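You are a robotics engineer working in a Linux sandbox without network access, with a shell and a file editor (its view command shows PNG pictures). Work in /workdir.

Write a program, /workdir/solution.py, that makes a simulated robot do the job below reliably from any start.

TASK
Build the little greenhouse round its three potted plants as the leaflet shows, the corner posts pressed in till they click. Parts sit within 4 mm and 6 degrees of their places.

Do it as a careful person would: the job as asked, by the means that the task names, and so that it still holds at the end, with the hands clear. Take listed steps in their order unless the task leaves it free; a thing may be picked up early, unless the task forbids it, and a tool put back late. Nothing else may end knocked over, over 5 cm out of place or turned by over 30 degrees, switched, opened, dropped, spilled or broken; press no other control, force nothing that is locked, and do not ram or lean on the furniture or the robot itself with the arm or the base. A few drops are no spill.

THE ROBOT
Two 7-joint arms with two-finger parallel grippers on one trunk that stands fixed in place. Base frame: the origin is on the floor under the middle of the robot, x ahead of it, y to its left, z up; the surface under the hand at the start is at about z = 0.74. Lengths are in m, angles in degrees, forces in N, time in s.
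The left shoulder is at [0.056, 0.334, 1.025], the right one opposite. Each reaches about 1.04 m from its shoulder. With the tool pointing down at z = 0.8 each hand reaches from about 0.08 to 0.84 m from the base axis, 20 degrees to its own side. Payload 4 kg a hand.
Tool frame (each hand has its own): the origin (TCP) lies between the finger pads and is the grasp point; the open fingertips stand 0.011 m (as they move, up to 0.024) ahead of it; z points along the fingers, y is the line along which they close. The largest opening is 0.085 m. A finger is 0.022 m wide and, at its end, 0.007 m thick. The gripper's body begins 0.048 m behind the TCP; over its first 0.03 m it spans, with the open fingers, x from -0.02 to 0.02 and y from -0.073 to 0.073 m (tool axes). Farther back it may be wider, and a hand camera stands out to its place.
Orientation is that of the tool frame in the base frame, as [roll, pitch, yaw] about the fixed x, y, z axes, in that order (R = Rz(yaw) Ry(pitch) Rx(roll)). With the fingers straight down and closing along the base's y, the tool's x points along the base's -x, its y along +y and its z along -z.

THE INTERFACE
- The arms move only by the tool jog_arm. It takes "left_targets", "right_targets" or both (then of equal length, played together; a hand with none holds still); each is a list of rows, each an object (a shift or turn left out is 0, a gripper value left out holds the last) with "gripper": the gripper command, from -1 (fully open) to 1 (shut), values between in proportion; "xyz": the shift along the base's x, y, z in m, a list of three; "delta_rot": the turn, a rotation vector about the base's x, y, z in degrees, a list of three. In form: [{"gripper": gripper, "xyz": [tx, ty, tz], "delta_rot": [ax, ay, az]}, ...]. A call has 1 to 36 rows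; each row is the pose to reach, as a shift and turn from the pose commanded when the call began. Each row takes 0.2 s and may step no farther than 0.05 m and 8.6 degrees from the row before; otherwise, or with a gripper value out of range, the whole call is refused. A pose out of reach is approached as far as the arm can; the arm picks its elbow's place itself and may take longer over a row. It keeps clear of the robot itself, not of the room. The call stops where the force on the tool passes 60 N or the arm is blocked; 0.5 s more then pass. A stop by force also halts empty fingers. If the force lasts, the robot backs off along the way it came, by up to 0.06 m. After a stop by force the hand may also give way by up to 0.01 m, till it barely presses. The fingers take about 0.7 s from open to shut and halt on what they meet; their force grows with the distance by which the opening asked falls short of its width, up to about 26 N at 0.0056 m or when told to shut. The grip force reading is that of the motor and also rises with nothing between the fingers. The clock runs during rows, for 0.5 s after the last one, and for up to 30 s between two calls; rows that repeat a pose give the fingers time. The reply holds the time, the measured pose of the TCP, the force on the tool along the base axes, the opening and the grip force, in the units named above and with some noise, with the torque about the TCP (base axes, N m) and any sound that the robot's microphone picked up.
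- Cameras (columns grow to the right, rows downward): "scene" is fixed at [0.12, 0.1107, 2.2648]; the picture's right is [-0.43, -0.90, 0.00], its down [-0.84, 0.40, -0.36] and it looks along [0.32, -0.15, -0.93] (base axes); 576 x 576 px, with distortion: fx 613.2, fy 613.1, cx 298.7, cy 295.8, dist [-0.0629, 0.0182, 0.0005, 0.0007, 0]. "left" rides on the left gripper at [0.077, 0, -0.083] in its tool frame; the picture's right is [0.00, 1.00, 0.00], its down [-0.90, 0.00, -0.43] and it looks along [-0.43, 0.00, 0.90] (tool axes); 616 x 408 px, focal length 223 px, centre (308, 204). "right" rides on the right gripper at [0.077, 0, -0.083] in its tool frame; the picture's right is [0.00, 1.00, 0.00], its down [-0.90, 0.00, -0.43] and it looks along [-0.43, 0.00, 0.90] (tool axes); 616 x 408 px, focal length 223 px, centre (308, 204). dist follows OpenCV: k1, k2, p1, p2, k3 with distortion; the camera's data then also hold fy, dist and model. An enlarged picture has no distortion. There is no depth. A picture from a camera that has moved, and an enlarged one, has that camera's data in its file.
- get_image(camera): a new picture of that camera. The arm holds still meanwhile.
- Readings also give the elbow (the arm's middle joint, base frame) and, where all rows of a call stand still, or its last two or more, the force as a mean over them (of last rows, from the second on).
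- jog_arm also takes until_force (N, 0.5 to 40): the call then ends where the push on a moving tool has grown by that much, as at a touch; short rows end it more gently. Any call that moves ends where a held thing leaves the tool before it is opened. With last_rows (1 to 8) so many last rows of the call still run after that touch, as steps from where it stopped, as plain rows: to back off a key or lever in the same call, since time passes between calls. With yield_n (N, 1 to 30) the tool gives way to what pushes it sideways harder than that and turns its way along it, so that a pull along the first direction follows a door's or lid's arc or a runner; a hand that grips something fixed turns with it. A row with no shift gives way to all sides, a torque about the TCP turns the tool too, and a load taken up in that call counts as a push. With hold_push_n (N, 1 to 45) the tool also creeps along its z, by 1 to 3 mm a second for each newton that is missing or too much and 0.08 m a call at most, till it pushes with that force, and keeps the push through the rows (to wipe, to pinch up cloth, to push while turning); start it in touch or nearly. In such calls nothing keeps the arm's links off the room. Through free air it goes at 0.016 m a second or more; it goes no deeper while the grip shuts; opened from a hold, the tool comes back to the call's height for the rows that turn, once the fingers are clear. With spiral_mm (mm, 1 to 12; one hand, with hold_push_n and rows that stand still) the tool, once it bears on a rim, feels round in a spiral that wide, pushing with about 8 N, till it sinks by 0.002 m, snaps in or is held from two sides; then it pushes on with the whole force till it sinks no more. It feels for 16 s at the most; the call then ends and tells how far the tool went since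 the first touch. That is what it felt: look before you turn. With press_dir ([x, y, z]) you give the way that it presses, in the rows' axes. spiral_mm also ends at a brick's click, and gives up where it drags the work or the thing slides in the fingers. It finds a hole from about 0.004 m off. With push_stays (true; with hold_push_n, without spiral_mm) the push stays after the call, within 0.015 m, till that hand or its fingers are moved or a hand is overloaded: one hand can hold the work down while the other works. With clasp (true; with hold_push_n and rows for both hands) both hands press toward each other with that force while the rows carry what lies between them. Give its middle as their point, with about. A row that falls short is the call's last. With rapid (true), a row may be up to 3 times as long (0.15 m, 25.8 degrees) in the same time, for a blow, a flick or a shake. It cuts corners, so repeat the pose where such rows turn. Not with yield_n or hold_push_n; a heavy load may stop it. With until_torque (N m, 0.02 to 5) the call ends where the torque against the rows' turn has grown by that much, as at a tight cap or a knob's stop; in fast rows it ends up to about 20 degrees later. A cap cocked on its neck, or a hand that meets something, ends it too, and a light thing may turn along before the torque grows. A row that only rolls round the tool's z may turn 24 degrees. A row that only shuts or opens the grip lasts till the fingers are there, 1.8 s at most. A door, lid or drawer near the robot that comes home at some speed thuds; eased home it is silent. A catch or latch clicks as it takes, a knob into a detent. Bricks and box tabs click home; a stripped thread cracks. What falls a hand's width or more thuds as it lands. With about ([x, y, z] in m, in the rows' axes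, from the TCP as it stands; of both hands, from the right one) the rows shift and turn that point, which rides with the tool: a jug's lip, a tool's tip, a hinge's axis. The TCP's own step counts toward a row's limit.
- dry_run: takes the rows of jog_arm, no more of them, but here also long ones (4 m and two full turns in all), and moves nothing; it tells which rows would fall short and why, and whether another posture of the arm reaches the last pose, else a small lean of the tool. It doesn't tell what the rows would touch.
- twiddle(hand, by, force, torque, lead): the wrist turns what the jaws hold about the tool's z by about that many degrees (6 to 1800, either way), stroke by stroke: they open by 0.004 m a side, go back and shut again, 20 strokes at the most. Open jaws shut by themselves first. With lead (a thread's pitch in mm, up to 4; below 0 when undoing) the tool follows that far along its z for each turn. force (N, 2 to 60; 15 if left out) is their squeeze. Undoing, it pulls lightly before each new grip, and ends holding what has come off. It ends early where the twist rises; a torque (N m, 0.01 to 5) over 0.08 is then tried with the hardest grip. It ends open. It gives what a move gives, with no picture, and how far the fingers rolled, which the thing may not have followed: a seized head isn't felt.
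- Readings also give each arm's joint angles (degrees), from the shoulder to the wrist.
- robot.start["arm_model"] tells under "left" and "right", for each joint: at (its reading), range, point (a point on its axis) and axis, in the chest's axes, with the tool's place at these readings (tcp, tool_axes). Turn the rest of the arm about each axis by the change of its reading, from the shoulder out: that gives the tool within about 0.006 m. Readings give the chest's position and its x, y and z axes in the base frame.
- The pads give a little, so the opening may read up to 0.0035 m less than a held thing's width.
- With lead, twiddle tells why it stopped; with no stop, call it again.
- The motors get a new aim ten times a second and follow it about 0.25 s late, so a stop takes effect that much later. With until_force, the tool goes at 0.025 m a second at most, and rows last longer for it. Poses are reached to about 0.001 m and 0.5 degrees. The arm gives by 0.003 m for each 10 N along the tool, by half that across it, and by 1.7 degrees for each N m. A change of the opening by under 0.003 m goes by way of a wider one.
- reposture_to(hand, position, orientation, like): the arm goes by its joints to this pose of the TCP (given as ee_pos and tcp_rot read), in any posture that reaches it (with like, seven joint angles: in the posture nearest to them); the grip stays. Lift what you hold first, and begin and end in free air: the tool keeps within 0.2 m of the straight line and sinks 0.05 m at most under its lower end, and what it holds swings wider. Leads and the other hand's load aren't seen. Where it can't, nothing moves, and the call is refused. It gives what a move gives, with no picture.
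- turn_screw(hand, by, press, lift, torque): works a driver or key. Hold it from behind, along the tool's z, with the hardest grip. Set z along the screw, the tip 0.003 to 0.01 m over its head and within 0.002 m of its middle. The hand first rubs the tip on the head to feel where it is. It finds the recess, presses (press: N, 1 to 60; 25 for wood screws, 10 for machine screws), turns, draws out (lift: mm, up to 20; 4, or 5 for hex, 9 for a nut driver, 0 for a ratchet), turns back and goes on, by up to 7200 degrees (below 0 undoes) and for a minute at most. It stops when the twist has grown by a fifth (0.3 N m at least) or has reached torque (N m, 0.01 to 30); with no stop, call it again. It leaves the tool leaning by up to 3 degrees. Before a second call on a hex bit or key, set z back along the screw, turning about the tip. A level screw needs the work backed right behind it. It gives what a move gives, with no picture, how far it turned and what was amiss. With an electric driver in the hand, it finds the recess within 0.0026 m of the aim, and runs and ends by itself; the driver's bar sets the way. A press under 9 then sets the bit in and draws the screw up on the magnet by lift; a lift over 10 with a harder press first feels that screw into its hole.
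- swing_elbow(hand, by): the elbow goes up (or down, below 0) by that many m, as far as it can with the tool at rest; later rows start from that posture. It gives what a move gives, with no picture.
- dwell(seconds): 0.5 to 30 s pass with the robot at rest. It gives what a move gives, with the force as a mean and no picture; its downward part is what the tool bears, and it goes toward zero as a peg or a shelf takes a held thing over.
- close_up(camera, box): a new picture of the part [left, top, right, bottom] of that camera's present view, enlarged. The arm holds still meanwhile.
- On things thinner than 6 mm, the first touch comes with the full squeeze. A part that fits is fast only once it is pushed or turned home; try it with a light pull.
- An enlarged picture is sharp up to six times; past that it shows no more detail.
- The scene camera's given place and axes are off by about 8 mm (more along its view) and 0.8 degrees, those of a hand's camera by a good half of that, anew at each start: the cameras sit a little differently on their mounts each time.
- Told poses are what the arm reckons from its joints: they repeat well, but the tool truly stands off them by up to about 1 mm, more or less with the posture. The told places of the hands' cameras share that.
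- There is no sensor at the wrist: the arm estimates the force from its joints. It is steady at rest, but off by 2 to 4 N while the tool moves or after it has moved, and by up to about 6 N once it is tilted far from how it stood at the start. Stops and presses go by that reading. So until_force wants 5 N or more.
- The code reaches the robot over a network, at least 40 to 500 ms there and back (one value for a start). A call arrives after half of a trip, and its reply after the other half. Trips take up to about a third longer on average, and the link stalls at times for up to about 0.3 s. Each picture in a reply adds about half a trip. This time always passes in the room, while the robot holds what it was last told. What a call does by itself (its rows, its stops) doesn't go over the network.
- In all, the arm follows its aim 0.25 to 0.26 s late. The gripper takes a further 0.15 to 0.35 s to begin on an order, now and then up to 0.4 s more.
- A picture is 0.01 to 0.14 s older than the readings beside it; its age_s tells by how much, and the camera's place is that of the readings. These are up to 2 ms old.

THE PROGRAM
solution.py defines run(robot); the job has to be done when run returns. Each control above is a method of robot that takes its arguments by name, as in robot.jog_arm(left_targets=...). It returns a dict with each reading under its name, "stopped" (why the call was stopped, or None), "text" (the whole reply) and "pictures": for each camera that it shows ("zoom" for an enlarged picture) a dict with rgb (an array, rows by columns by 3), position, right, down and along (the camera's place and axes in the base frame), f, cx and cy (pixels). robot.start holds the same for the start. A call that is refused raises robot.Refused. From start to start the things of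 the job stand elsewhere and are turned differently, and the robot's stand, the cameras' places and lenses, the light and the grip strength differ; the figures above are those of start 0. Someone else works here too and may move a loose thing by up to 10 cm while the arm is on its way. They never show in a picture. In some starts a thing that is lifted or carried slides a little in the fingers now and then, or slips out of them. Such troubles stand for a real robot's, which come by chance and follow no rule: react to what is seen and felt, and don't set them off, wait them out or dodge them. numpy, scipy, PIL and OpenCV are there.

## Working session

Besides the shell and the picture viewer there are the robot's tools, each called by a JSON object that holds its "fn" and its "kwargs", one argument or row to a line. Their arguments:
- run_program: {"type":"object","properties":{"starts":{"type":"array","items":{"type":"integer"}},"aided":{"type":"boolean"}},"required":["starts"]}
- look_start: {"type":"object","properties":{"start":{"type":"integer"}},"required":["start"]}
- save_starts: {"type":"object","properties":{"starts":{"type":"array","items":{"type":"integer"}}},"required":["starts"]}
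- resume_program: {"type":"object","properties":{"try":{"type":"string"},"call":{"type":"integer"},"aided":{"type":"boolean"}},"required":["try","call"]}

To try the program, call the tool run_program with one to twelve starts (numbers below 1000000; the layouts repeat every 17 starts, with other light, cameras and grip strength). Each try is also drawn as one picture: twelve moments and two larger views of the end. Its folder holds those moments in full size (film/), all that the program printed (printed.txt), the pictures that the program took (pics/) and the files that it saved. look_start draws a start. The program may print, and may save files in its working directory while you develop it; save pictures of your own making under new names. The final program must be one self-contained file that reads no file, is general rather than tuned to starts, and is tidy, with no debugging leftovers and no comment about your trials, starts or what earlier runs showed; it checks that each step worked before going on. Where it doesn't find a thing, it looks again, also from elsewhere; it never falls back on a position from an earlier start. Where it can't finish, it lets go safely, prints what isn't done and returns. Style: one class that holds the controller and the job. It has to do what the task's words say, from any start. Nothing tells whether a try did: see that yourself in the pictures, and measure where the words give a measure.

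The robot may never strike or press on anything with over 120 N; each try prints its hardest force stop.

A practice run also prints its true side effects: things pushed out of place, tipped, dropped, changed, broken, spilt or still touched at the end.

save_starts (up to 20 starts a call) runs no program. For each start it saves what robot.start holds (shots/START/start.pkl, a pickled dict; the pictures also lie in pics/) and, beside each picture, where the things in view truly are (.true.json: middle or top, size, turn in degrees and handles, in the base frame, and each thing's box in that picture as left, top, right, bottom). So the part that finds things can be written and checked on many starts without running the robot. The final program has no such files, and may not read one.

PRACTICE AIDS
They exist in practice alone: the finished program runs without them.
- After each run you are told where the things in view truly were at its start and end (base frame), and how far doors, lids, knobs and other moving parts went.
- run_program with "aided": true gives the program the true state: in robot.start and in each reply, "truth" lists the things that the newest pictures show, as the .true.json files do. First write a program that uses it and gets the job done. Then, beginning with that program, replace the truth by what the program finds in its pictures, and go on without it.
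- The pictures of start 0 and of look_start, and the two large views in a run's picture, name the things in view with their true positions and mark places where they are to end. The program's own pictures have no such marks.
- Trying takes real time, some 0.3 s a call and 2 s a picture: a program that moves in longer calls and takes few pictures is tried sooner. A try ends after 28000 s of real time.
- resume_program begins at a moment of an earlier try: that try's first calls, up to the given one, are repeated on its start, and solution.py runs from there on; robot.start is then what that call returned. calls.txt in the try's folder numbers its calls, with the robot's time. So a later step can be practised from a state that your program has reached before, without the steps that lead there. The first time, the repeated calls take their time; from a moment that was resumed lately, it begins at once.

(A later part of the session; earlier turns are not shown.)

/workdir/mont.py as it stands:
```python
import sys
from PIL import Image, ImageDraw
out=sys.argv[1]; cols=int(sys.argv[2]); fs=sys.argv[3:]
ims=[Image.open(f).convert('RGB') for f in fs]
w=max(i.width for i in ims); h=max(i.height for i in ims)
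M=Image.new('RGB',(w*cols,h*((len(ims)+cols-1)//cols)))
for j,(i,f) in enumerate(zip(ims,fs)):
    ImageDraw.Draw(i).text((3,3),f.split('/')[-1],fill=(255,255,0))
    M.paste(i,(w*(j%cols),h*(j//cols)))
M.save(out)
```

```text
truly, at the end (base frame, m): potted ruby houseleek middle [0.443, -0.279, 0.782], turned 128.0 degrees; potted white ghost plant middle [0.474, 0.0, 0.774], turned 48.0 degrees; potted golden sedum middle [0.474, -0.094, 0.774], turned 6.0 degrees; long wall pane middle [0.629, 0.28, 0.795], turned -90.0 degrees; long wall pane middle [0.679, 0.28, 0.795], turned -90.0 degrees; short wall pane middle [0.579, 0.35, 0.795], turned -90.0 degrees; short wall pane middle [0.579, 0.21, 0.795], turned -90.0 degrees; roof frame middle [0.672, -0.366, 0.771], turned 85.0 degrees; roof pane middle [0.515, 0.28, 0.766], turned -90.0 degrees; roof pane middle [0.56, -0.305, 0.766], turned -90.0 degrees; ridge cap middle [0.452, 0.28, 0.765], turned -90.0 degrees; corner post middle [0.733, 0.37, 0.809], turned -90.0 degrees; corner post middle [0.733, 0.31, 0.809], turned -90.0 degrees; corner post middle [0.733, 0.25, 0.809], turned -90.0 degrees; corner post middle [0.733, 0.19, 0.809], turned -90.0 degrees; slate base middle [0.625, -0.015, 0.756], turned -90.0 degrees
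  #5 t=12.6 reposture_to []
  #15 t=38.5 reposture_to []
  #23 t=57.1 reposture_to []
  #34 t=86.1 reposture_to []
base None [625.3 -15.3 761.3] [ -0.  -0. -90.] [0.]
frame None [ 672.2 -366.6  747.9] [-0.1  0.4 85.3] [0.]
post None [733.9 371.9 764.9] [ 0.4 -0.2  2. ] [0.]
post None [735.  191.3 763.7] [ 0.4 -0.5 -0. ] [0.]
post None [734.5 251.4 764. ] [0.1 0.1 0.4] [0.]
post None [735.6 313.9 762.3] [-0.1  0.1 70. ] [0.]
pot ruby houseleek [ 441.6 -279.6  746.4] [-0.9 -0.2  0. ] [0.53 0.3  0.17]
pot white ghost plant [4.731e+02 3.000e-01 7.384e+02] [0.1 0.2 0. ] [0.34 0.34 0.32]
pot golden sedum [473.2 -93.7 737.4] [-0.4  0.4 -0. ] [0.48 0.41 0.11]
roof pane None [516.1 281.1 755.1] [-0.1 -0.1 89.9] [0.]
roof pane None [ 560.4 -305.8  755.8] [ 0.3  0.  89.8] [0.]
cap None [453.2 281.9 762.9] [-1.3 -0.6 89.8] [0.]
long pane None [633.4 280.9 749.5] [-3.1  0.  89.9] [0.]
long pane None [681.2 281.8 749.6] [-2.  -0.6 90.4] [0.]
short pane None [578.7 351.8 748.8] [-0.1 -0.1 90.1] [0.]
short pane None [581.1 212.4 748.7] [-1.5 -0.3 90. ] [0.]
  #38 t=105.0 reposture_to []
real time 160 wall 1798033837.1987677

start 8: the program ran to its end; ended at 88 s after 36 calls; force stops 0; side effects: none; picture: runs/007_start8/film.png
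truly, at the start (base frame, m): potted ruby houseleek middle [0.502, -0.345, 0.782], turned -66.0 degrees; potted white ghost plant middle [0.506, -0.027, 0.774], turned 95.0 degrees; potted golden sedum middle [0.526, -0.233, 0.783], turned -5.0 degrees; long wall pane middle [0.679, 0.28, 0.795], turned -90.0 degrees; long wall pane middle [0.729, 0.28, 0.795], turned -90.0 degrees; short wall pane middle [0.629, 0.35, 0.795], turned -90.0 degrees; short wall pane middle [0.629, 0.21, 0.795], turned -90.0 degrees; roof frame middle [0.735, -0.305, 0.771], turned -90.0 degrees; roof pane middle [0.545, 0.23, 0.765], turned 88.0 degrees; roof pane middle [0.61, -0.305, 0.766], turned -90.0 degrees; ridge cap middle [0.468, 0.259, 0.754], turned -95.0 degrees; corner post middle [0.783, 0.37, 0.809], turned -90.0 degrees; corner post middle [0.783, 0.31, 0.809], turned -90.0 degrees; corner post middle [0.783, 0.25, 0.809], turned -90.0 degrees; corner post middle [0.783, 0.19, 0.809], turned -90.0 degrees; greenhouse roof board middle [0.645, -0.305, 0.748], turned -90.0 degrees
truly, at the end (base frame, m): potted ruby houseleek middle [0.502, -0.345, 0.782], turned -66.0 degrees; potted white ghost plant middle [0.506, -0.027, 0.774], turned 95.0 degrees; potted golden sedum middle [0.526, -0.233, 0.783], turned -5.0 degrees; long wall pane middle [0.679, 0.28, 0.795], turned -90.0 degrees; long wall pane middle [0.729, 0.28, 0.795], turned -90.0 degrees; short wall pane middle [0.629, 0.35, 0.795], turned -90.0 degrees; short wall pane middle [0.629, 0.21, 0.795], turned -90.0 degrees; roof frame middle [0.735, -0.305, 0.771], turned -90.0 degrees; roof pane middle [0.545, 0.23, 0.765], turned 88.0 degrees; roof pane middle [0.61, -0.305, 0.766], turned -90.0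 degrees; ridge cap middle [0.468, 0.259, 0.754], turned -95.0 degrees; corner post middle [0.783, 0.37, 0.809], turned -90.0 degrees; corner post middle [0.783, 0.31, 0.809], turned -90.0 degrees; corner post middle [0.783, 0.25, 0.809], turned -90.0 degrees; corner post middle [0.783, 0.19, 0.809], turned -90.0 degrees; slate base middle [0.675, -0.015, 0.756], turned -90.0 degrees
  #13 t=30.7 reposture_to []
  #21 t=46.7 reposture_to []
base None [675.3 -15.3 762.7] [ -0.   -0.  -89.9] [0.]
frame None [ 735.3 -305.2  749.8] [ 0.2  0.3 89.8] [0.]
post None [782.9 370.3 766. ] [ 0.3 -0.1  3. ] [0.]
post None [783.2 310.3 766.1] [ 0.3 -0.2  1.8] [0.]
post None [783.7 190.3 764.7] [ 0.  -0.1  1.8] [0.]
post None [ 877.8 -223.5  751.6] [ 169.5   89.6 -109.4] [0.]
pot golden sedum [ 526.2 -233.2  750.2] [-0.9  0.4 -0. ] [0.47 0.41 0.12]
pot ruby houseleek [ 502.  -347.8  746.7] [-0.2  0.5 -0. ] [0.5  0.3  0.19]
pot white ghost plant [506.  -26.3 741.5] [0.2 0.6 0. ] [0.34 0.34 0.33]
roof pane None [545.6 229.  755.8] [ 0.3  3.9 88.5] [0.]
roof pane None [ 610.4 -305.6  756.8] [ 0.4  0.3 89.9] [0.]
cap None [468.9 259.7 753.4] [-2.  -0.4 85.4] [0.]
long pane None [730.1 279.8 749.8] [-1.6 -0.  90. ] [0.]
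long pane None [680.4 279.8 749.5] [-1.5  0.1 90.1] [0.]
short pane None [630.9 209.2 748.9] [-1.6  0.4 89.6] [0.]
short pane None [630.8 349.7 749.2] [-1.5  0.3 90. ] [0.]
  #34 t=85.3 reposture_to []
real time 127 wall 1798033858.1513867

start 9: the program ran to its end; ended at 106 s after 38 calls; force stops 0; side effects: none; picture: runs/007_start9/film.png
truly, at the start (base frame, m): potted ruby houseleek middle [0.478, -0.119, 0.773], turned -173.0 degrees; potted white ghost plant middle [0.471, -0.391, 0.783], turned 117.0 degrees; potted golden sedum middle [0.436, -0.301, 0.783], turned -2.0 degrees; long wall pane middle [0.627, 0.282, 0.795], turned -91.0 degrees; long wall pane middle [0.677, 0.281, 0.795], turned -91.0 degrees; short wall pane middle [0.579, 0.353, 0.795], turned -91.0 degrees; short wall pane middle [0.576, 0.213, 0.795], turned -91.0 degrees; roof frame middle [0.704, -0.314, 0.771], turned 94.0 degrees; roof pane middle [0.461, 0.044, 0.749], turned -72.0 degrees; roof pane middle [0.56, -0.305, 0.766], turned -90.0 degrees; ridge cap middle [0.516, 0.387, 0.759], turned 93.0 degrees; corner post middle [0.733, 0.37, 0.809], turned -91.0 degrees; corner post middle [0.732, 0.31, 0.809], turned -91.0 degrees; corner post middle [0.731, 0.25, 0.809], turned -91.0 degrees; corner post middle [0.729, 0.19, 0.809], turned -91.0 degrees; greenhouse pane board middle [0.593, 0.283, 0.755], turned -91.0 degrees
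truly, at the end (base frame, m): potted ruby houseleek middle [0.478, -0.119, 0.773], turned -173.0 degrees; potted white ghost plant middle [0.471, -0.391, 0.783], turned 117.0 degrees; potted golden sedum middle [0.436, -0.301, 0.783], turned -2.0 degrees; long wall pane middle [0.627, 0.282, 0.795], turned -91.0 degrees; long wall pane middle [0.677, 0.281, 0.795], turned -91.0 degrees; short wall pane middle [0.579, 0.353, 0.795], turned -91.0 degrees; short wall pane middle [0.576, 0.213, 0.795], turned -91.0 degrees; roof frame middle [0.704, -0.314, 0.771], turned 94.0 degrees; roof pane middle [0.461, 0.044, 0.749], turned -72.0 degrees; roof pane middle [0.56, -0.305, 0.766], turned -90.0 degrees; ridge cap middle [0.516, 0.387, 0.759], turned 93.0 degrees; corner post middle [0.733, 0.37, 0.809], turned -91.0 degrees; corner post middle [0.732, 0.31, 0.809], turned -91.0 degrees; corner post middle [0.731, 0.25, 0.809], turned -91.0 degrees; corner post middle [0.729, 0.19, 0.809], turned -91.0 degrees; slate base middle [0.625, -0.015, 0.756], turned -90.0 degrees
  #3 t=13.6 reposture_to []
  #15 t=40.0 reposture_to []
  #23 t=57.2 reposture_to []
  #34 t=85.7 reposture_to []
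base None [625.1 -14.4 762.4] [ -0.    0.  -89.9] [0.]
frame None [ 703.9 -313.6  749. ] [-0.2  0.7 94.1] [0.]
post None [730.3 251.  765.8] [-0.  -0.1 -1.4] [0.]
post None [729.3 191.3 763.4] [ 0.2 -0.3 -2.3] [0.]
post None [733.2 369.7 770. ] [-0.3 -0.4 80.3] [0.]
post None [ 877.1 -167.4  750.7] [ 38.5  89.  -39.6] [0.]
pot white ghost plant [ 470.5 -391.   752.2] [-1.3  0.5 -0. ] [0.33 0.34 0.33]
pot golden sedum [ 435.  -300.8  750.7] [-0.7  0.4 -0. ] [0.47 0.41 0.12]
pot ruby houseleek [ 476.7 -121.4  735.4] [-0.3  0.1 -0. ] [0.49 0.31 0.2 ]
roof pane None [ 559.8 -304.9  757. ] [ 0.1  0.2 90. ] [0.]
roof pane None [460.8  45.2 739. ] [ 2.000e-01 -1.000e-01  1.084e+02] [0.]
cap None [515.7 386.8 756.5] [-1.3  2.3 93.1] [0.]
long pane None [678.4 281.6 749.4] [-1.5  0.1 88.6] [0.]
long pane None [628.3 283.3 749.8] [-1.3 -0.2 88.9] [0.]
short pane None [860.8 567.2 751.9] [ 0.1  0.6 60.1] [0.]
real time 179 wall 1798033801.3817356

start 10: the program ran to its end; ended at 83 s after 33 calls; force stops 0; side effects: none; picture: runs/007_start10/film.png
truly, at the start (base frame, m): potted ruby houseleek middle [0.485, -0.389, 0.762], turned 167.0 degrees; potted white ghost plant middle [0.759, -0.013, 0.774], turned -166.0 degrees; potted golden sedum middle [0.659, -0.141, 0.783], turned -75.0 degrees; long wall pane middle [0.629, 0.38, 0.795], turned -90.0 degrees; long wall pane middle [0.679, 0.38, 0.795], turned -90.0 degrees; short wall pane middle [0.579, 0.45, 0.795], turned -90.0 degrees; short wall pane middle [0.579, 0.31, 0.795], turned -90.0 degrees; roof frame middle [0.752, -0.281, 0.771], turned -162.0 degrees; roof pane middle [0.515, 0.38, 0.766], turned -90.0 degrees; roof pane middle [0.499, -0.19, 0.758], turned -88.0 degrees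; ridge cap middle [0.422, 0.253, 0.751], turned -77.0 degrees; corner post middle [0.733, 0.47, 0.809], turned -90.0 degrees; corner post middle [0.733, 0.41, 0.809], turned -90.0 degrees; corner post middle [0.733, 0.35, 0.809], turned -90.0 degrees; corner post middle [0.733, 0.29, 0.809], turned -90.0 degrees; greenhouse pane board middle [0.595, 0.38, 0.755], turned -90.0 degrees
truly, at the end (base frame, m): potted ruby houseleek middle [0.485, -0.389, 0.762], turned 167.0 degrees; potted white ghost plant middle [0.759, -0.013, 0.774], turned -166.0 degrees; potted golden sedum middle [0.659, -0.141, 0.783], turned -75.0 degrees; long wall pane middle [0.629, 0.38, 0.795], turned -90.0 degrees; long wall pane middle [0.679, 0.38, 0.795], turned -90.0 degrees; short wall pane middle [0.579, 0.45, 0.795], turned -90.0 degrees; short wall pane middle [0.579, 0.31, 0.795], turned -90.0 degrees; roof frame middle [0.752, -0.281, 0.771], turned -162.0 degrees; roof pane middle [0.515, 0.38, 0.766], turned -90.0 degrees; roof pane middle [0.499, -0.19, 0.758], turned -88.0 degrees; ridge cap middle [0.422, 0.253, 0.751], turned -77.0 degrees; corner post middle [0.733, 0.47, 0.809], turned -90.0 degrees; corner post middle [0.733, 0.41, 0.809], turned -90.0 degrees; corner post middle [0.733, 0.35, 0.809], turned -90.0 degrees; corner post middle [0.733, 0.29, 0.809], turned -90.0 degrees; slate base middle [0.625, 0.085, 0.756], turned -90.0 degrees
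base None [625.4  85.4 762.9] [ -0.    0.  -89.9] [0.]
frame None [ 752.3 -280.1  750.6] [-0.1  0.5 18.2] [0.]
post None [732.5 410.9 767.5] [ 0.3 -0.   1. ] [0.]
post None [732.6 351.  767. ] [ 0.  -0.2 90.5] [0.]
post None [732.4 471.2 767.5] [0.5 0.1 1.6] [0.]
post None [383.5 -38.  766.7] [ 0.1  0.3 63.3] [0.]
pot ruby houseleek [ 484.3 -356.7  757.8] [  6.9  78.4 -80.6] [0.52 0.3  0.18]
pot white ghost plant [759.7 -12.9 739.8] [-1.1  0.4 -0. ] [0.34 0.34 0.32]
pot golden sedum [ 659.9 -141.1  747.9] [-0.8  0.  -0. ] [0.48 0.4  0.11]
roof pane None [ 500.  -189.8  749.1] [-0.4  0.5 92. ] [0.]
roof pane None [515.4 381.  758.3] [-0.1 -0.6 90.1] [0.]
cap None [413.2 268.4 751.6] [ 48.8  -1.7 102.5] [0.]
long pane None [633.1 380.7 750.4] [-3.1 -0.1 89.9] [0.]
long pane None [680.6 380.8 750.9] [-1.8 -0.3 90. ] [0.]
short pane None [580.6 451.  751.1] [-1.4 -0.2 90.2] [0.]
short pane None [579.6 311.8 750.2] [-0.8 -0.6 90.1] [0.]
  #31 t=80.1 reposture_to []
real time 122 wall 1798033847.844827

start 12: the program ran to its end; ended at 95 s after 37 calls; force stops 0; side effects: none; picture: runs/007_start12/film.png
truly, at the start (base frame, m): potted ruby houseleek middle [0.46, -0.173, 0.773], turned 149.0 degrees; potted white ghost plant middle [0.52, -0.302, 0.783], turned 54.0 degrees; potted golden sedum middle [0.576, -0.489, 0.762], turned 173.0 degrees; long wall pane middle [0.679, 0.28, 0.795], turned -90.0 degrees; long wall pane middle [0.729, 0.28, 0.795], turned -90.0 degrees; short wall pane middle [0.629, 0.35, 0.795], turned -90.0 degrees; short wall pane middle [0.629, 0.21, 0.795], turned -90.0 degrees; roof frame middle [0.747, -0.362, 0.771], turned 98.0 degrees; roof pane middle [0.565, 0.28, 0.766], turned -90.0 degrees;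 roof pane middle [0.61, -0.305, 0.766], turned -90.0 degrees; ridge cap middle [0.464, 0.348, 0.754], turned -88.0 degrees; corner post middle [0.783, 0.37, 0.809], turned -90.0 degrees; corner post middle [0.783, 0.31, 0.809], turned -90.0 degrees; corner post middle [0.783, 0.25, 0.809], turned -90.0 degrees; corner post middle [0.783, 0.19, 0.809], turned -90.0 degrees; slate base middle [0.675, -0.015, 0.756], turned -90.0 degrees
truly, at the end (base frame, m): potted ruby houseleek middle [0.46, -0.173, 0.773], turned 149.0 degrees; potted white ghost plant middle [0.52, -0.302, 0.783], turned 54.0 degrees; potted golden sedum middle [0.576, -0.489, 0.762], turned 173.0 degrees; long wall pane middle [0.679, 0.28, 0.795], turned -90.0 degrees; long wall pane middle [0.729, 0.28, 0.795], turned -90.0 degrees; short wall pane middle [0.629, 0.35, 0.795], turned -90.0 degrees; short wall pane middle [0.629, 0.21, 0.795], turned -90.0 degrees; roof frame middle [0.747, -0.362, 0.771], turned 98.0 degrees; roof pane middle [0.565, 0.28, 0.766], turned -90.0 degrees; roof pane middle [0.61, -0.305, 0.766], turned -90.0 degrees; ridge cap middle [0.464, 0.348, 0.754], turned -88.0 degrees; corner post middle [0.783, 0.37, 0.809], turned -90.0 degrees; corner post middle [0.783, 0.31, 0.809], turned -90.0 degrees; corner post middle [0.783, 0.25, 0.809], turned -90.0 degrees; corner post middle [0.783, 0.19, 0.809], turned -90.0 degrees; slate base middle [0.675, -0.015, 0.756], turned -90.0 degrees
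  #14 t=33.4 reposture_to []
  #22 t=50.9 reposture_to []
base None [675.  -15.5 762.3] [ -0.   -0.  -89.8] [0.]
frame None [ 746.9 -361.5  751.6] [-0.6  0.3 98.6] [0.]
post None [783.8 370.2 765.8] [ 0.1 -0.3  0.8] [0.]
post None [783.5 190.6 766.3] [ 0.2 -0.   0. ] [0.]
post None [783.4 250.6 766.4] [ 0.4  0.  -0.5] [0.]
post None [781.5 308.6 765.4] [-0.6 -0.3 69.5] [0.]
pot golden sedum [ 581.9 -457.2  758.4] [ -0.9  77.3 -99.9] [0.48 0.36 0.15]
pot ruby houseleek [ 461.4 -174.4  740.5] [-1.   0.4 -0. ] [0.51 0.31 0.19]
pot white ghost plant [ 520.4 -302.7  753.3] [-0.9 -0.2  0. ] [0.33 0.34 0.33]
roof pane None [565.8 280.1 755.4] [-0.7 -0.2 90.1] [0.]
roof pane None [ 610.2 -305.6  758.5] [-0.1 -0.1 90.1] [0.]
cap None [464.  348.2 750.8] [-0.2  0.3 92.3] [0.]
long pane None [731.5 279.5 749.1] [-1.8  0.6 89.7] [0.]
long pane None [681.2 279.7 749.2] [-1.8  0.1 89.9] [0.]
short pane None [631.  349.6 749.3] [-1.7  0.6 89.8] [0.]
short pane None [631.4 210.3 748.4] [-1.6 -0.2 90. ] [0.]
  #35 t=92.1 reposture_to []
real time 171 wall 1798033793.1814325

start 13: the program ran to its end; ended at 94 s after 36 calls; force stops 0; side effects: none; picture: runs/007_start13/film.png
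truly, at the start (base frame, m): potted ruby houseleek middle [0.395, -0.374, 0.782], turned 140.0 degrees; potted white ghost plant middle [0.425, -0.068, 0.774], turned -116.0 degrees; potted golden sedum middle [0.493, -0.408, 0.774], turned -2.0 degrees; long wall pane middle [0.579, 0.33, 0.795], turned -90.0 degrees; long wall pane middle [0.629, 0.33, 0.795], turned -90.0 degrees; short wall pane middle [0.529, 0.4, 0.795], turned -90.0 degrees; short wall pane middle [0.529, 0.26, 0.795], turned -90.0 degrees; roof frame middle [0.635, -0.255, 0.771], turned -90.0 degrees; roof pane middle [0.465, 0.33, 0.766], turned -90.0 degrees; roof pane middle [0.441, -0.236, 0.758], turned 176.0 degrees; ridge cap middle [0.403, 0.106, 0.754], turned -62.0 degrees; corner post middle [0.683, 0.42, 0.809], turned -90.0 degrees; corner post middle [0.683, 0.36, 0.809], turned -90.0 degrees; corner post middle [0.683, 0.3, 0.809], turned -90.0 degrees; corner post middle [0.683, 0.24, 0.809], turned -90.0 degrees; greenhouse roof board middle [0.545, -0.255, 0.748], turned -90.0 degrees
truly, at the end (base frame, m): potted ruby houseleek middle [0.395, -0.374, 0.782], turned 140.0 degrees; potted white ghost plant middle [0.425, -0.068, 0.774], turned -116.0 degrees; potted golden sedum middle [0.493, -0.408, 0.774], turned -2.0 degrees; long wall pane middle [0.579, 0.33, 0.795], turned -90.0 degrees; long wall pane middle [0.629, 0.33, 0.795], turned -90.0 degrees; short wall pane middle [0.529, 0.4, 0.795], turned -90.0 degrees; short wall pane middle [0.529, 0.26, 0.795], turned -90.0 degrees; roof frame middle [0.635, -0.255, 0.771], turned -90.0 degrees; roof pane middle [0.465, 0.33, 0.766], turned -90.0 degrees; roof pane middle [0.441, -0.236, 0.758], turned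 176.0 degrees; ridge cap middle [0.403, 0.106, 0.754], turned -62.0 degrees; corner post middle [0.683, 0.42, 0.809], turned -90.0 degrees; corner post middle [0.683, 0.36, 0.809], turned -90.0 degrees; corner post middle [0.683, 0.3, 0.809], turned -90.0 degrees; corner post middle [0.683, 0.24, 0.809], turned -90.0 degrees; slate base middle [0.575, 0.035, 0.756], turned -90.0 degrees
  #13 t=31.3 reposture_to []
  #21 t=48.3 reposture_to []
base None [575.5  35.1 762.7] [ -0.    0.  -90.3] [0.]
frame None [ 633.3 -255.8  749. ] [-0.4  1.3 90.1] [0.]
post None [684.1 420.5 767.7] [0.4 0.4 1. ] [0.]
post None [683.5 359.9 767.6] [0.1 0.4 0.9] [0.]
post None [680.7 298.8 768.1] [-0.6 -0.7 63.9] [0.]
post None [433.5 -68.8 765. ] [ 1.4 -0.1 26.4] [0.]
pot ruby houseleek [ 391.7 -374.2  740. ] [-1.3 -0.8  0. ] [0.5  0.31 0.19]
pot golden sedum [ 490.  -408.8  742.1] [-0.   0.2 -0. ] [0.47 0.41 0.12]
roof pane None [464.6 331.5 758.2] [-0.1 -1.4 89.8] [0.]
roof pane None [ 440.2 -235.9  747.8] [  1.5  -0.3 175.2] [0.]
cap None [399.7 107.7 751.3] [ 48.8  -0.9 117.6] [0.]
long pane None [580.2 330.3 745.8] [-1.   0.  89.6] [0.]
long pane None [631.  329.5 744.8] [-0.9  0.4 89.5] [0.]
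short pane None [529.8 401.3 746.6] [-0.9 -0.5 89.9] [0.]
short pane None [528.6 262.4 747.6] [-0.5 -1.  90.1] [0.]
  #34 t=90.1 reposture_to []
real time 166 wall 1798033788.7422543

start 14: the program ran to its end; ended at 92 s after 38 calls; force stops 0; side effects: none; picture: runs/007_start14/film.png
truly, at the start (base frame, m): potted ruby houseleek middle [0.465, -0.379, 0.773], turned -62.0 degrees; potted white ghost plant middle [0.449, 0.205, 0.774], turned 138.0 degrees; potted golden sedum middle [0.483, 0.074, 0.774], turned -26.0 degrees; long wall pane middle [0.629, 0.43, 0.795], turned -90.0 degrees; long wall pane middle [0.679, 0.43, 0.795], turned -90.0 degrees; short wall pane middle [0.579, 0.5, 0.795], turned -90.0 degrees; short wall pane middle [0.579, 0.36, 0.795], turned -90.0 degrees; roof frame middle [0.758, -0.207, 0.771], turned -161.0 degrees; roof pane middle [0.515, 0.43, 0.766], turned -90.0 degrees; roof pane middle [0.516, -0.076, 0.764], turned 171.0 degrees; ridge cap middle [0.452, 0.43, 0.765], turned -90.0 degrees; corner post middle [0.733, 0.52, 0.809], turned -90.0 degrees; corner post middle [0.733, 0.46, 0.809], turned -90.0 degrees; corner post middle [0.733, 0.4, 0.809], turned -90.0 degrees; corner post middle [0.733, 0.34, 0.809], turned -90.0 degrees; greenhouse roof board middle [0.607, -0.143, 0.748], turned -91.0 degrees
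truly, at the end (base frame, m): potted ruby houseleek middle [0.465, -0.379, 0.773], turned -62.0 degrees; potted white ghost plant middle [0.449, 0.205, 0.774], turned 138.0 degrees; potted golden sedum middle [0.483, 0.074, 0.774], turned -26.0 degrees; long wall pane middle [0.629, 0.43, 0.795], turned -90.0 degrees; long wall pane middle [0.679, 0.43, 0.795], turned -90.0 degrees; short wall pane middle [0.579, 0.5, 0.795], turned -90.0 degrees; short wall pane middle [0.579, 0.36, 0.795], turned -90.0 degrees; roof frame middle [0.758, -0.207, 0.771], turned -161.0 degrees; roof pane middle [0.515, 0.43, 0.766], turned -90.0 degrees; roof pane middle [0.516, -0.076, 0.764], turned 171.0 degrees; ridge cap middle [0.452, 0.43, 0.765], turned -90.0 degrees; corner post middle [0.733, 0.52, 0.809], turned -90.0 degrees; corner post middle [0.733, 0.46, 0.809], turned -90.0 degrees; corner post middle [0.733, 0.4, 0.809], turned -90.0 degrees; corner post middle [0.733, 0.34, 0.809], turned -90.0 degrees; slate base middle [0.625, 0.135, 0.756], turned -90.0 degrees
  #13 t=28.9 reposture_to []
  #21 t=43.6 reposture_to []
  #32 t=71.3 reposture_to []
base None [625.5 134.9 762.4] [ -0.    0.  -89.8] [0.]
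frame None [ 759.8 -207.7  747. ] [-0.4  0.6 18.9] [0.]
post None [731.3 460.5 764.9] [-0.1  0.3  0.2] [0.]
post None [731.5 400.5 765.4] [-0.   0.1  0.4] [0.]
post None [731.2 340.2 764.7] [ 0.7  0.4 89.1] [0.]
post None [732.8 523.5 762.6] [ 0.7  0.  14.8] [0.]
pot golden sedum [483.   74.5 742.1] [-1.   0.1 -0. ] [0.48 0.41 0.11]
pot ruby houseleek [ 467.4 -380.4  742.1] [-0.8 -0.2  0. ] [0.5  0.31 0.19]
pot white ghost plant [448.  204.8 742.6] [-0.7  0.5 -0. ] [0.34 0.34 0.32]
roof pane None [513.7 429.8 758.1] [-0.2 -0.1 90.1] [0.]
roof pane None [518.1 -76.1 752.5] [  2.6   4.9 171. ] [0.]
cap None [450.1 429.4 763.6] [-0.4 -0.6 90.4] [0.]
long pane None [678.8 430.5 749. ] [-1.3  0.  90. ] [0.]
long pane None [629.1 430.2 749.5] [-1.4  0.7 89.8] [0.]
short pane None [579.  359.9 750.6] [-1.1  0.2 90.3] [0.]
short pane None [574.1 499.  751.1] [ 1.7  0.5 89.7] [0.]
  #36 t=89.2 reposture_to []
real time 145 wall 1798033823.3899827

start 15: the program ran to its end; ended at 83 s after 34 calls; force stops 0; side effects: none; picture: runs/007_start15/film.png
truly, at the start (base frame, m): potted ruby houseleek middle [0.524, -0.389, 0.773], turned 114.0 degrees; potted white ghost plant middle [0.464, 0.127, 0.774], turned 85.0 degrees; potted golden sedum middle [0.541, -0.289, 0.783], turned -114.0 degrees; long wall pane middle [0.679, 0.38, 0.795], turned -90.0 degrees; long wall pane middle [0.729, 0.38, 0.795], turned -90.0 degrees; short wall pane middle [0.629, 0.45, 0.795], turned -90.0 degrees; short wall pane middle [0.629, 0.31, 0.795], turned -90.0 degrees; roof frame middle [0.735, -0.205, 0.771], turned -90.0 degrees; roof pane middle [0.565, 0.38, 0.766], turned -90.0 degrees; roof pane middle [0.619, -0.278, 0.766], turned 93.0 degrees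; ridge cap middle [0.502, 0.38, 0.765], turned -90.0 degrees; corner post middle [0.783, 0.47, 0.809], turned -90.0 degrees; corner post middle [0.783, 0.41, 0.809], turned -90.0 degrees; corner post middle [0.783, 0.35, 0.809], turned -90.0 degrees; corner post middle [0.783, 0.29, 0.809], turned -90.0 degrees; greenhouse pane board middle [0.645, 0.38, 0.755], turned -90.0 degrees
truly, at the end (base frame, m): potted ruby houseleek middle [0.524, -0.389, 0.773], turned 114.0 degrees; potted white ghost plant middle [0.464, 0.127, 0.774], turned 85.0 degrees; potted golden sedum middle [0.541, -0.289, 0.783], turned -114.0 degrees; long wall pane middle [0.679, 0.38, 0.795], turned -90.0 degrees; long wall pane middle [0.729, 0.38, 0.795], turned -90.0 degrees; short wall pane middle [0.629, 0.45, 0.795], turned -90.0 degrees; short wall pane middle [0.629, 0.31, 0.795], turned -90.0 degrees; roof frame middle [0.735, -0.205, 0.771], turned -90.0 degrees; roof pane middle [0.565, 0.38, 0.766], turned -90.0 degrees; roof pane middle [0.619, -0.278, 0.766], turned 93.0 degrees; ridge cap middle [0.502, 0.38, 0.765], turned -90.0 degrees; corner post middle [0.783, 0.47, 0.809], turned -90.0 degrees; corner post middle [0.783, 0.41, 0.809], turned -90.0 degrees; corner post middle [0.783, 0.35, 0.809], turned -90.0 degrees; corner post middle [0.783, 0.29, 0.809], turned -90.0 degrees; slate base middle [0.675, 0.085, 0.756], turned -90.0 degrees
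  #28 t=63.7 reposture_to []
base None [675.   84.8 761.5] [ -0.   -0.  -90.1] [0.]
frame None [ 735.5 -205.   748.5] [-0.2 -0.1 90.1] [0.]
post None [783.3 409.1 765.7] [ 0.2 -0.3  1.2] [0.]
post None [783.4 469.1 765.5] [ 0.2 -0.1  0.2] [0.]
post None [782.9 349.  765.8] [ 0.1 -0.1  0.2] [0.]
post None [428.5 540.1 752.1] [ 129.4   89.7 -140.7] [0.]
pot white ghost plant [464.2 126.7 740.9] [-0.8  0.4 -0. ] [0.34 0.34 0.32]
pot ruby houseleek [ 524.9 -393.2  735.1] [-0.4  0.5 -0. ] [0.52 0.31 0.18]
pot golden sedum [ 541.  -289.2  750.1] [-0.6  0.3 -0. ] [0.48 0.41 0.11]
roof pane None [565.6 379.9 756.5] [-0.2  0.2 89.9] [0.]
roof pane None [ 619.2 -278.3  756.2] [ 0.5 -0.4 93.4] [0.]
cap None [502.4 380.3 762.8] [-0.7  0.7 90.1] [0.]
long pane None [731.1 379.1 748.7] [-1.7  0.1 89.8] [0.]
long pane None [681.2 379.6 748.2] [-1.7 -0.3 90. ] [0.]
short pane None [631.2 449.3 748.5] [-1.7 -0.  89.9] [0.]
short pane None [630.5 309.  749.1] [-1.5  0.1 89.9] [0.]
  #32 t=81.3 reposture_to []
real time 128 wall 1798033855.122499

start 16: the program ran to its end; ended at 87 s after 36 calls; force stops 0; side effects: none; picture: runs/007_start16/film.png
truly, at the start (base frame, m): potted ruby houseleek middle [0.539, -0.323, 0.782], turned -170.0 degrees; potted white ghost plant middle [0.509, 0.076, 0.774], turned 127.0 degrees; potted golden sedum middle [0.493, 0.0, 0.774], turned -98.0 degrees; long wall pane middle [0.679, 0.38, 0.795], turned -90.0 degrees; long wall pane middle [0.729, 0.38, 0.795], turned -90.0 degrees; short wall pane middle [0.629, 0.45, 0.795], turned -90.0 degrees; short wall pane middle [0.629, 0.31, 0.795], turned -90.0 degrees; roof frame middle [0.773, -0.233, 0.771], turned -94.0 degrees; roof pane middle [0.565, 0.38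, 0.766], turned -90.0 degrees; roof pane middle [0.61, -0.205, 0.766], turned -90.0 degrees; ridge cap middle [0.502, 0.38, 0.765], turned -90.0 degrees; corner post middle [0.783, 0.47, 0.809], turned -90.0 degrees; corner post middle [0.783, 0.41, 0.809], turned -90.0 degrees; corner post middle [0.783, 0.35, 0.809], turned -90.0 degrees; corner post middle [0.783, 0.29, 0.809], turned -90.0 degrees; greenhouse roof board middle [0.645, -0.205, 0.748], turned -90.0 degrees
truly, at the end (base frame, m): potted ruby houseleek middle [0.539, -0.323, 0.782], turned -170.0 degrees; potted white ghost plant middle [0.509, 0.076, 0.774], turned 127.0 degrees; potted golden sedum middle [0.493, 0.0, 0.774], turned -98.0 degrees; long wall pane middle [0.679, 0.38, 0.795], turned -90.0 degrees; long wall pane middle [0.729, 0.38, 0.795], turned -90.0 degrees; short wall pane middle [0.629, 0.45, 0.795], turned -90.0 degrees; short wall pane middle [0.629, 0.31, 0.795], turned -90.0 degrees; roof frame middle [0.773, -0.233, 0.771], turned -94.0 degrees; roof pane middle [0.565, 0.38, 0.766], turned -90.0 degrees; roof pane middle [0.61, -0.205, 0.766], turned -90.0 degrees; ridge cap middle [0.502, 0.38, 0.765], turned -90.0 degrees; corner post middle [0.783, 0.47, 0.809], turned -90.0 degrees; corner post middle [0.783, 0.41, 0.809], turned -90.0 degrees; corner post middle [0.783, 0.35, 0.809], turned -90.0 degrees; corner post middle [0.783, 0.29, 0.809], turned -90.0 degrees; slate base middle [0.675, 0.085, 0.756], turned -90.0 degrees
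  #5 t=11.7 reposture_to []
  #30 t=66.4 reposture_to []
base None [675.2  84.6 761.1] [ -0.    0.  -89.8] [0.]
frame None [ 772.8 -233.   750. ] [-0.3  1.  85.5] [0.]
post None [783.1 352.  763. ] [ 0.5 -0.2  1.2] [0.]
post None [782.7 411.7 763.1] [ 0.3 -0.   1.1] [0.]
post None [782.5 472.1 762.6] [0.2 0.2 1.4] [0.]
post None [783.6 292.  762.8] [ 0.5 -0.4  1.7] [0.]
pot golden sedum [492.8   0.  739.9] [0.5 0.2 0. ] [0.47 0.4  0.13]
pot ruby houseleek [ 540.4 -325.9  746. ] [-0.5 -0.2  0. ] [0.49 0.31 0.2 ]
pot white ghost plant [509.6  75.4 738.7] [-0.3  0.4 -0. ] [0.33 0.34 0.33]
roof pane None [564.4 380.6 756.4] [ 0.2  0.  90.3] [0.]
roof pane None [ 610.2 -205.5  757.4] [-0.2  0.3 90.2] [0.]
cap None [501.3 380.6 762. ] [-1.1  0.  90.5] [0.]
long pane None [729.8 381.2 748.5] [-1.8  0.  90.2] [0.]
long pane None [679.8 381.1 748.6] [-1.7  0.1 90.1] [0.]
short pane None [629.9 450.9 748.1] [-1.5  0.  90.4] [0.]
short pane None [630.2 310.6 749.8] [-1.8  0.3 90.4] [0.]
  #34 t=84.2 reposture_to []
real time 132 wall 1798033860.7546878
```

```bash
cd /workdir && python3 mont.py v/leaf.png 3 $(for s in 0 1 2 4 8 9 10 12 13 14 15 16; do ls runs/007_start$s/pics/*zoom.png | tail -1; done); python3 mont.py v/ov.png 4 $(for s in 1 2 9 13; do ls runs/007_start$s/pics/*zoom.png | head -4; done)
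```

```text
(no output)
```

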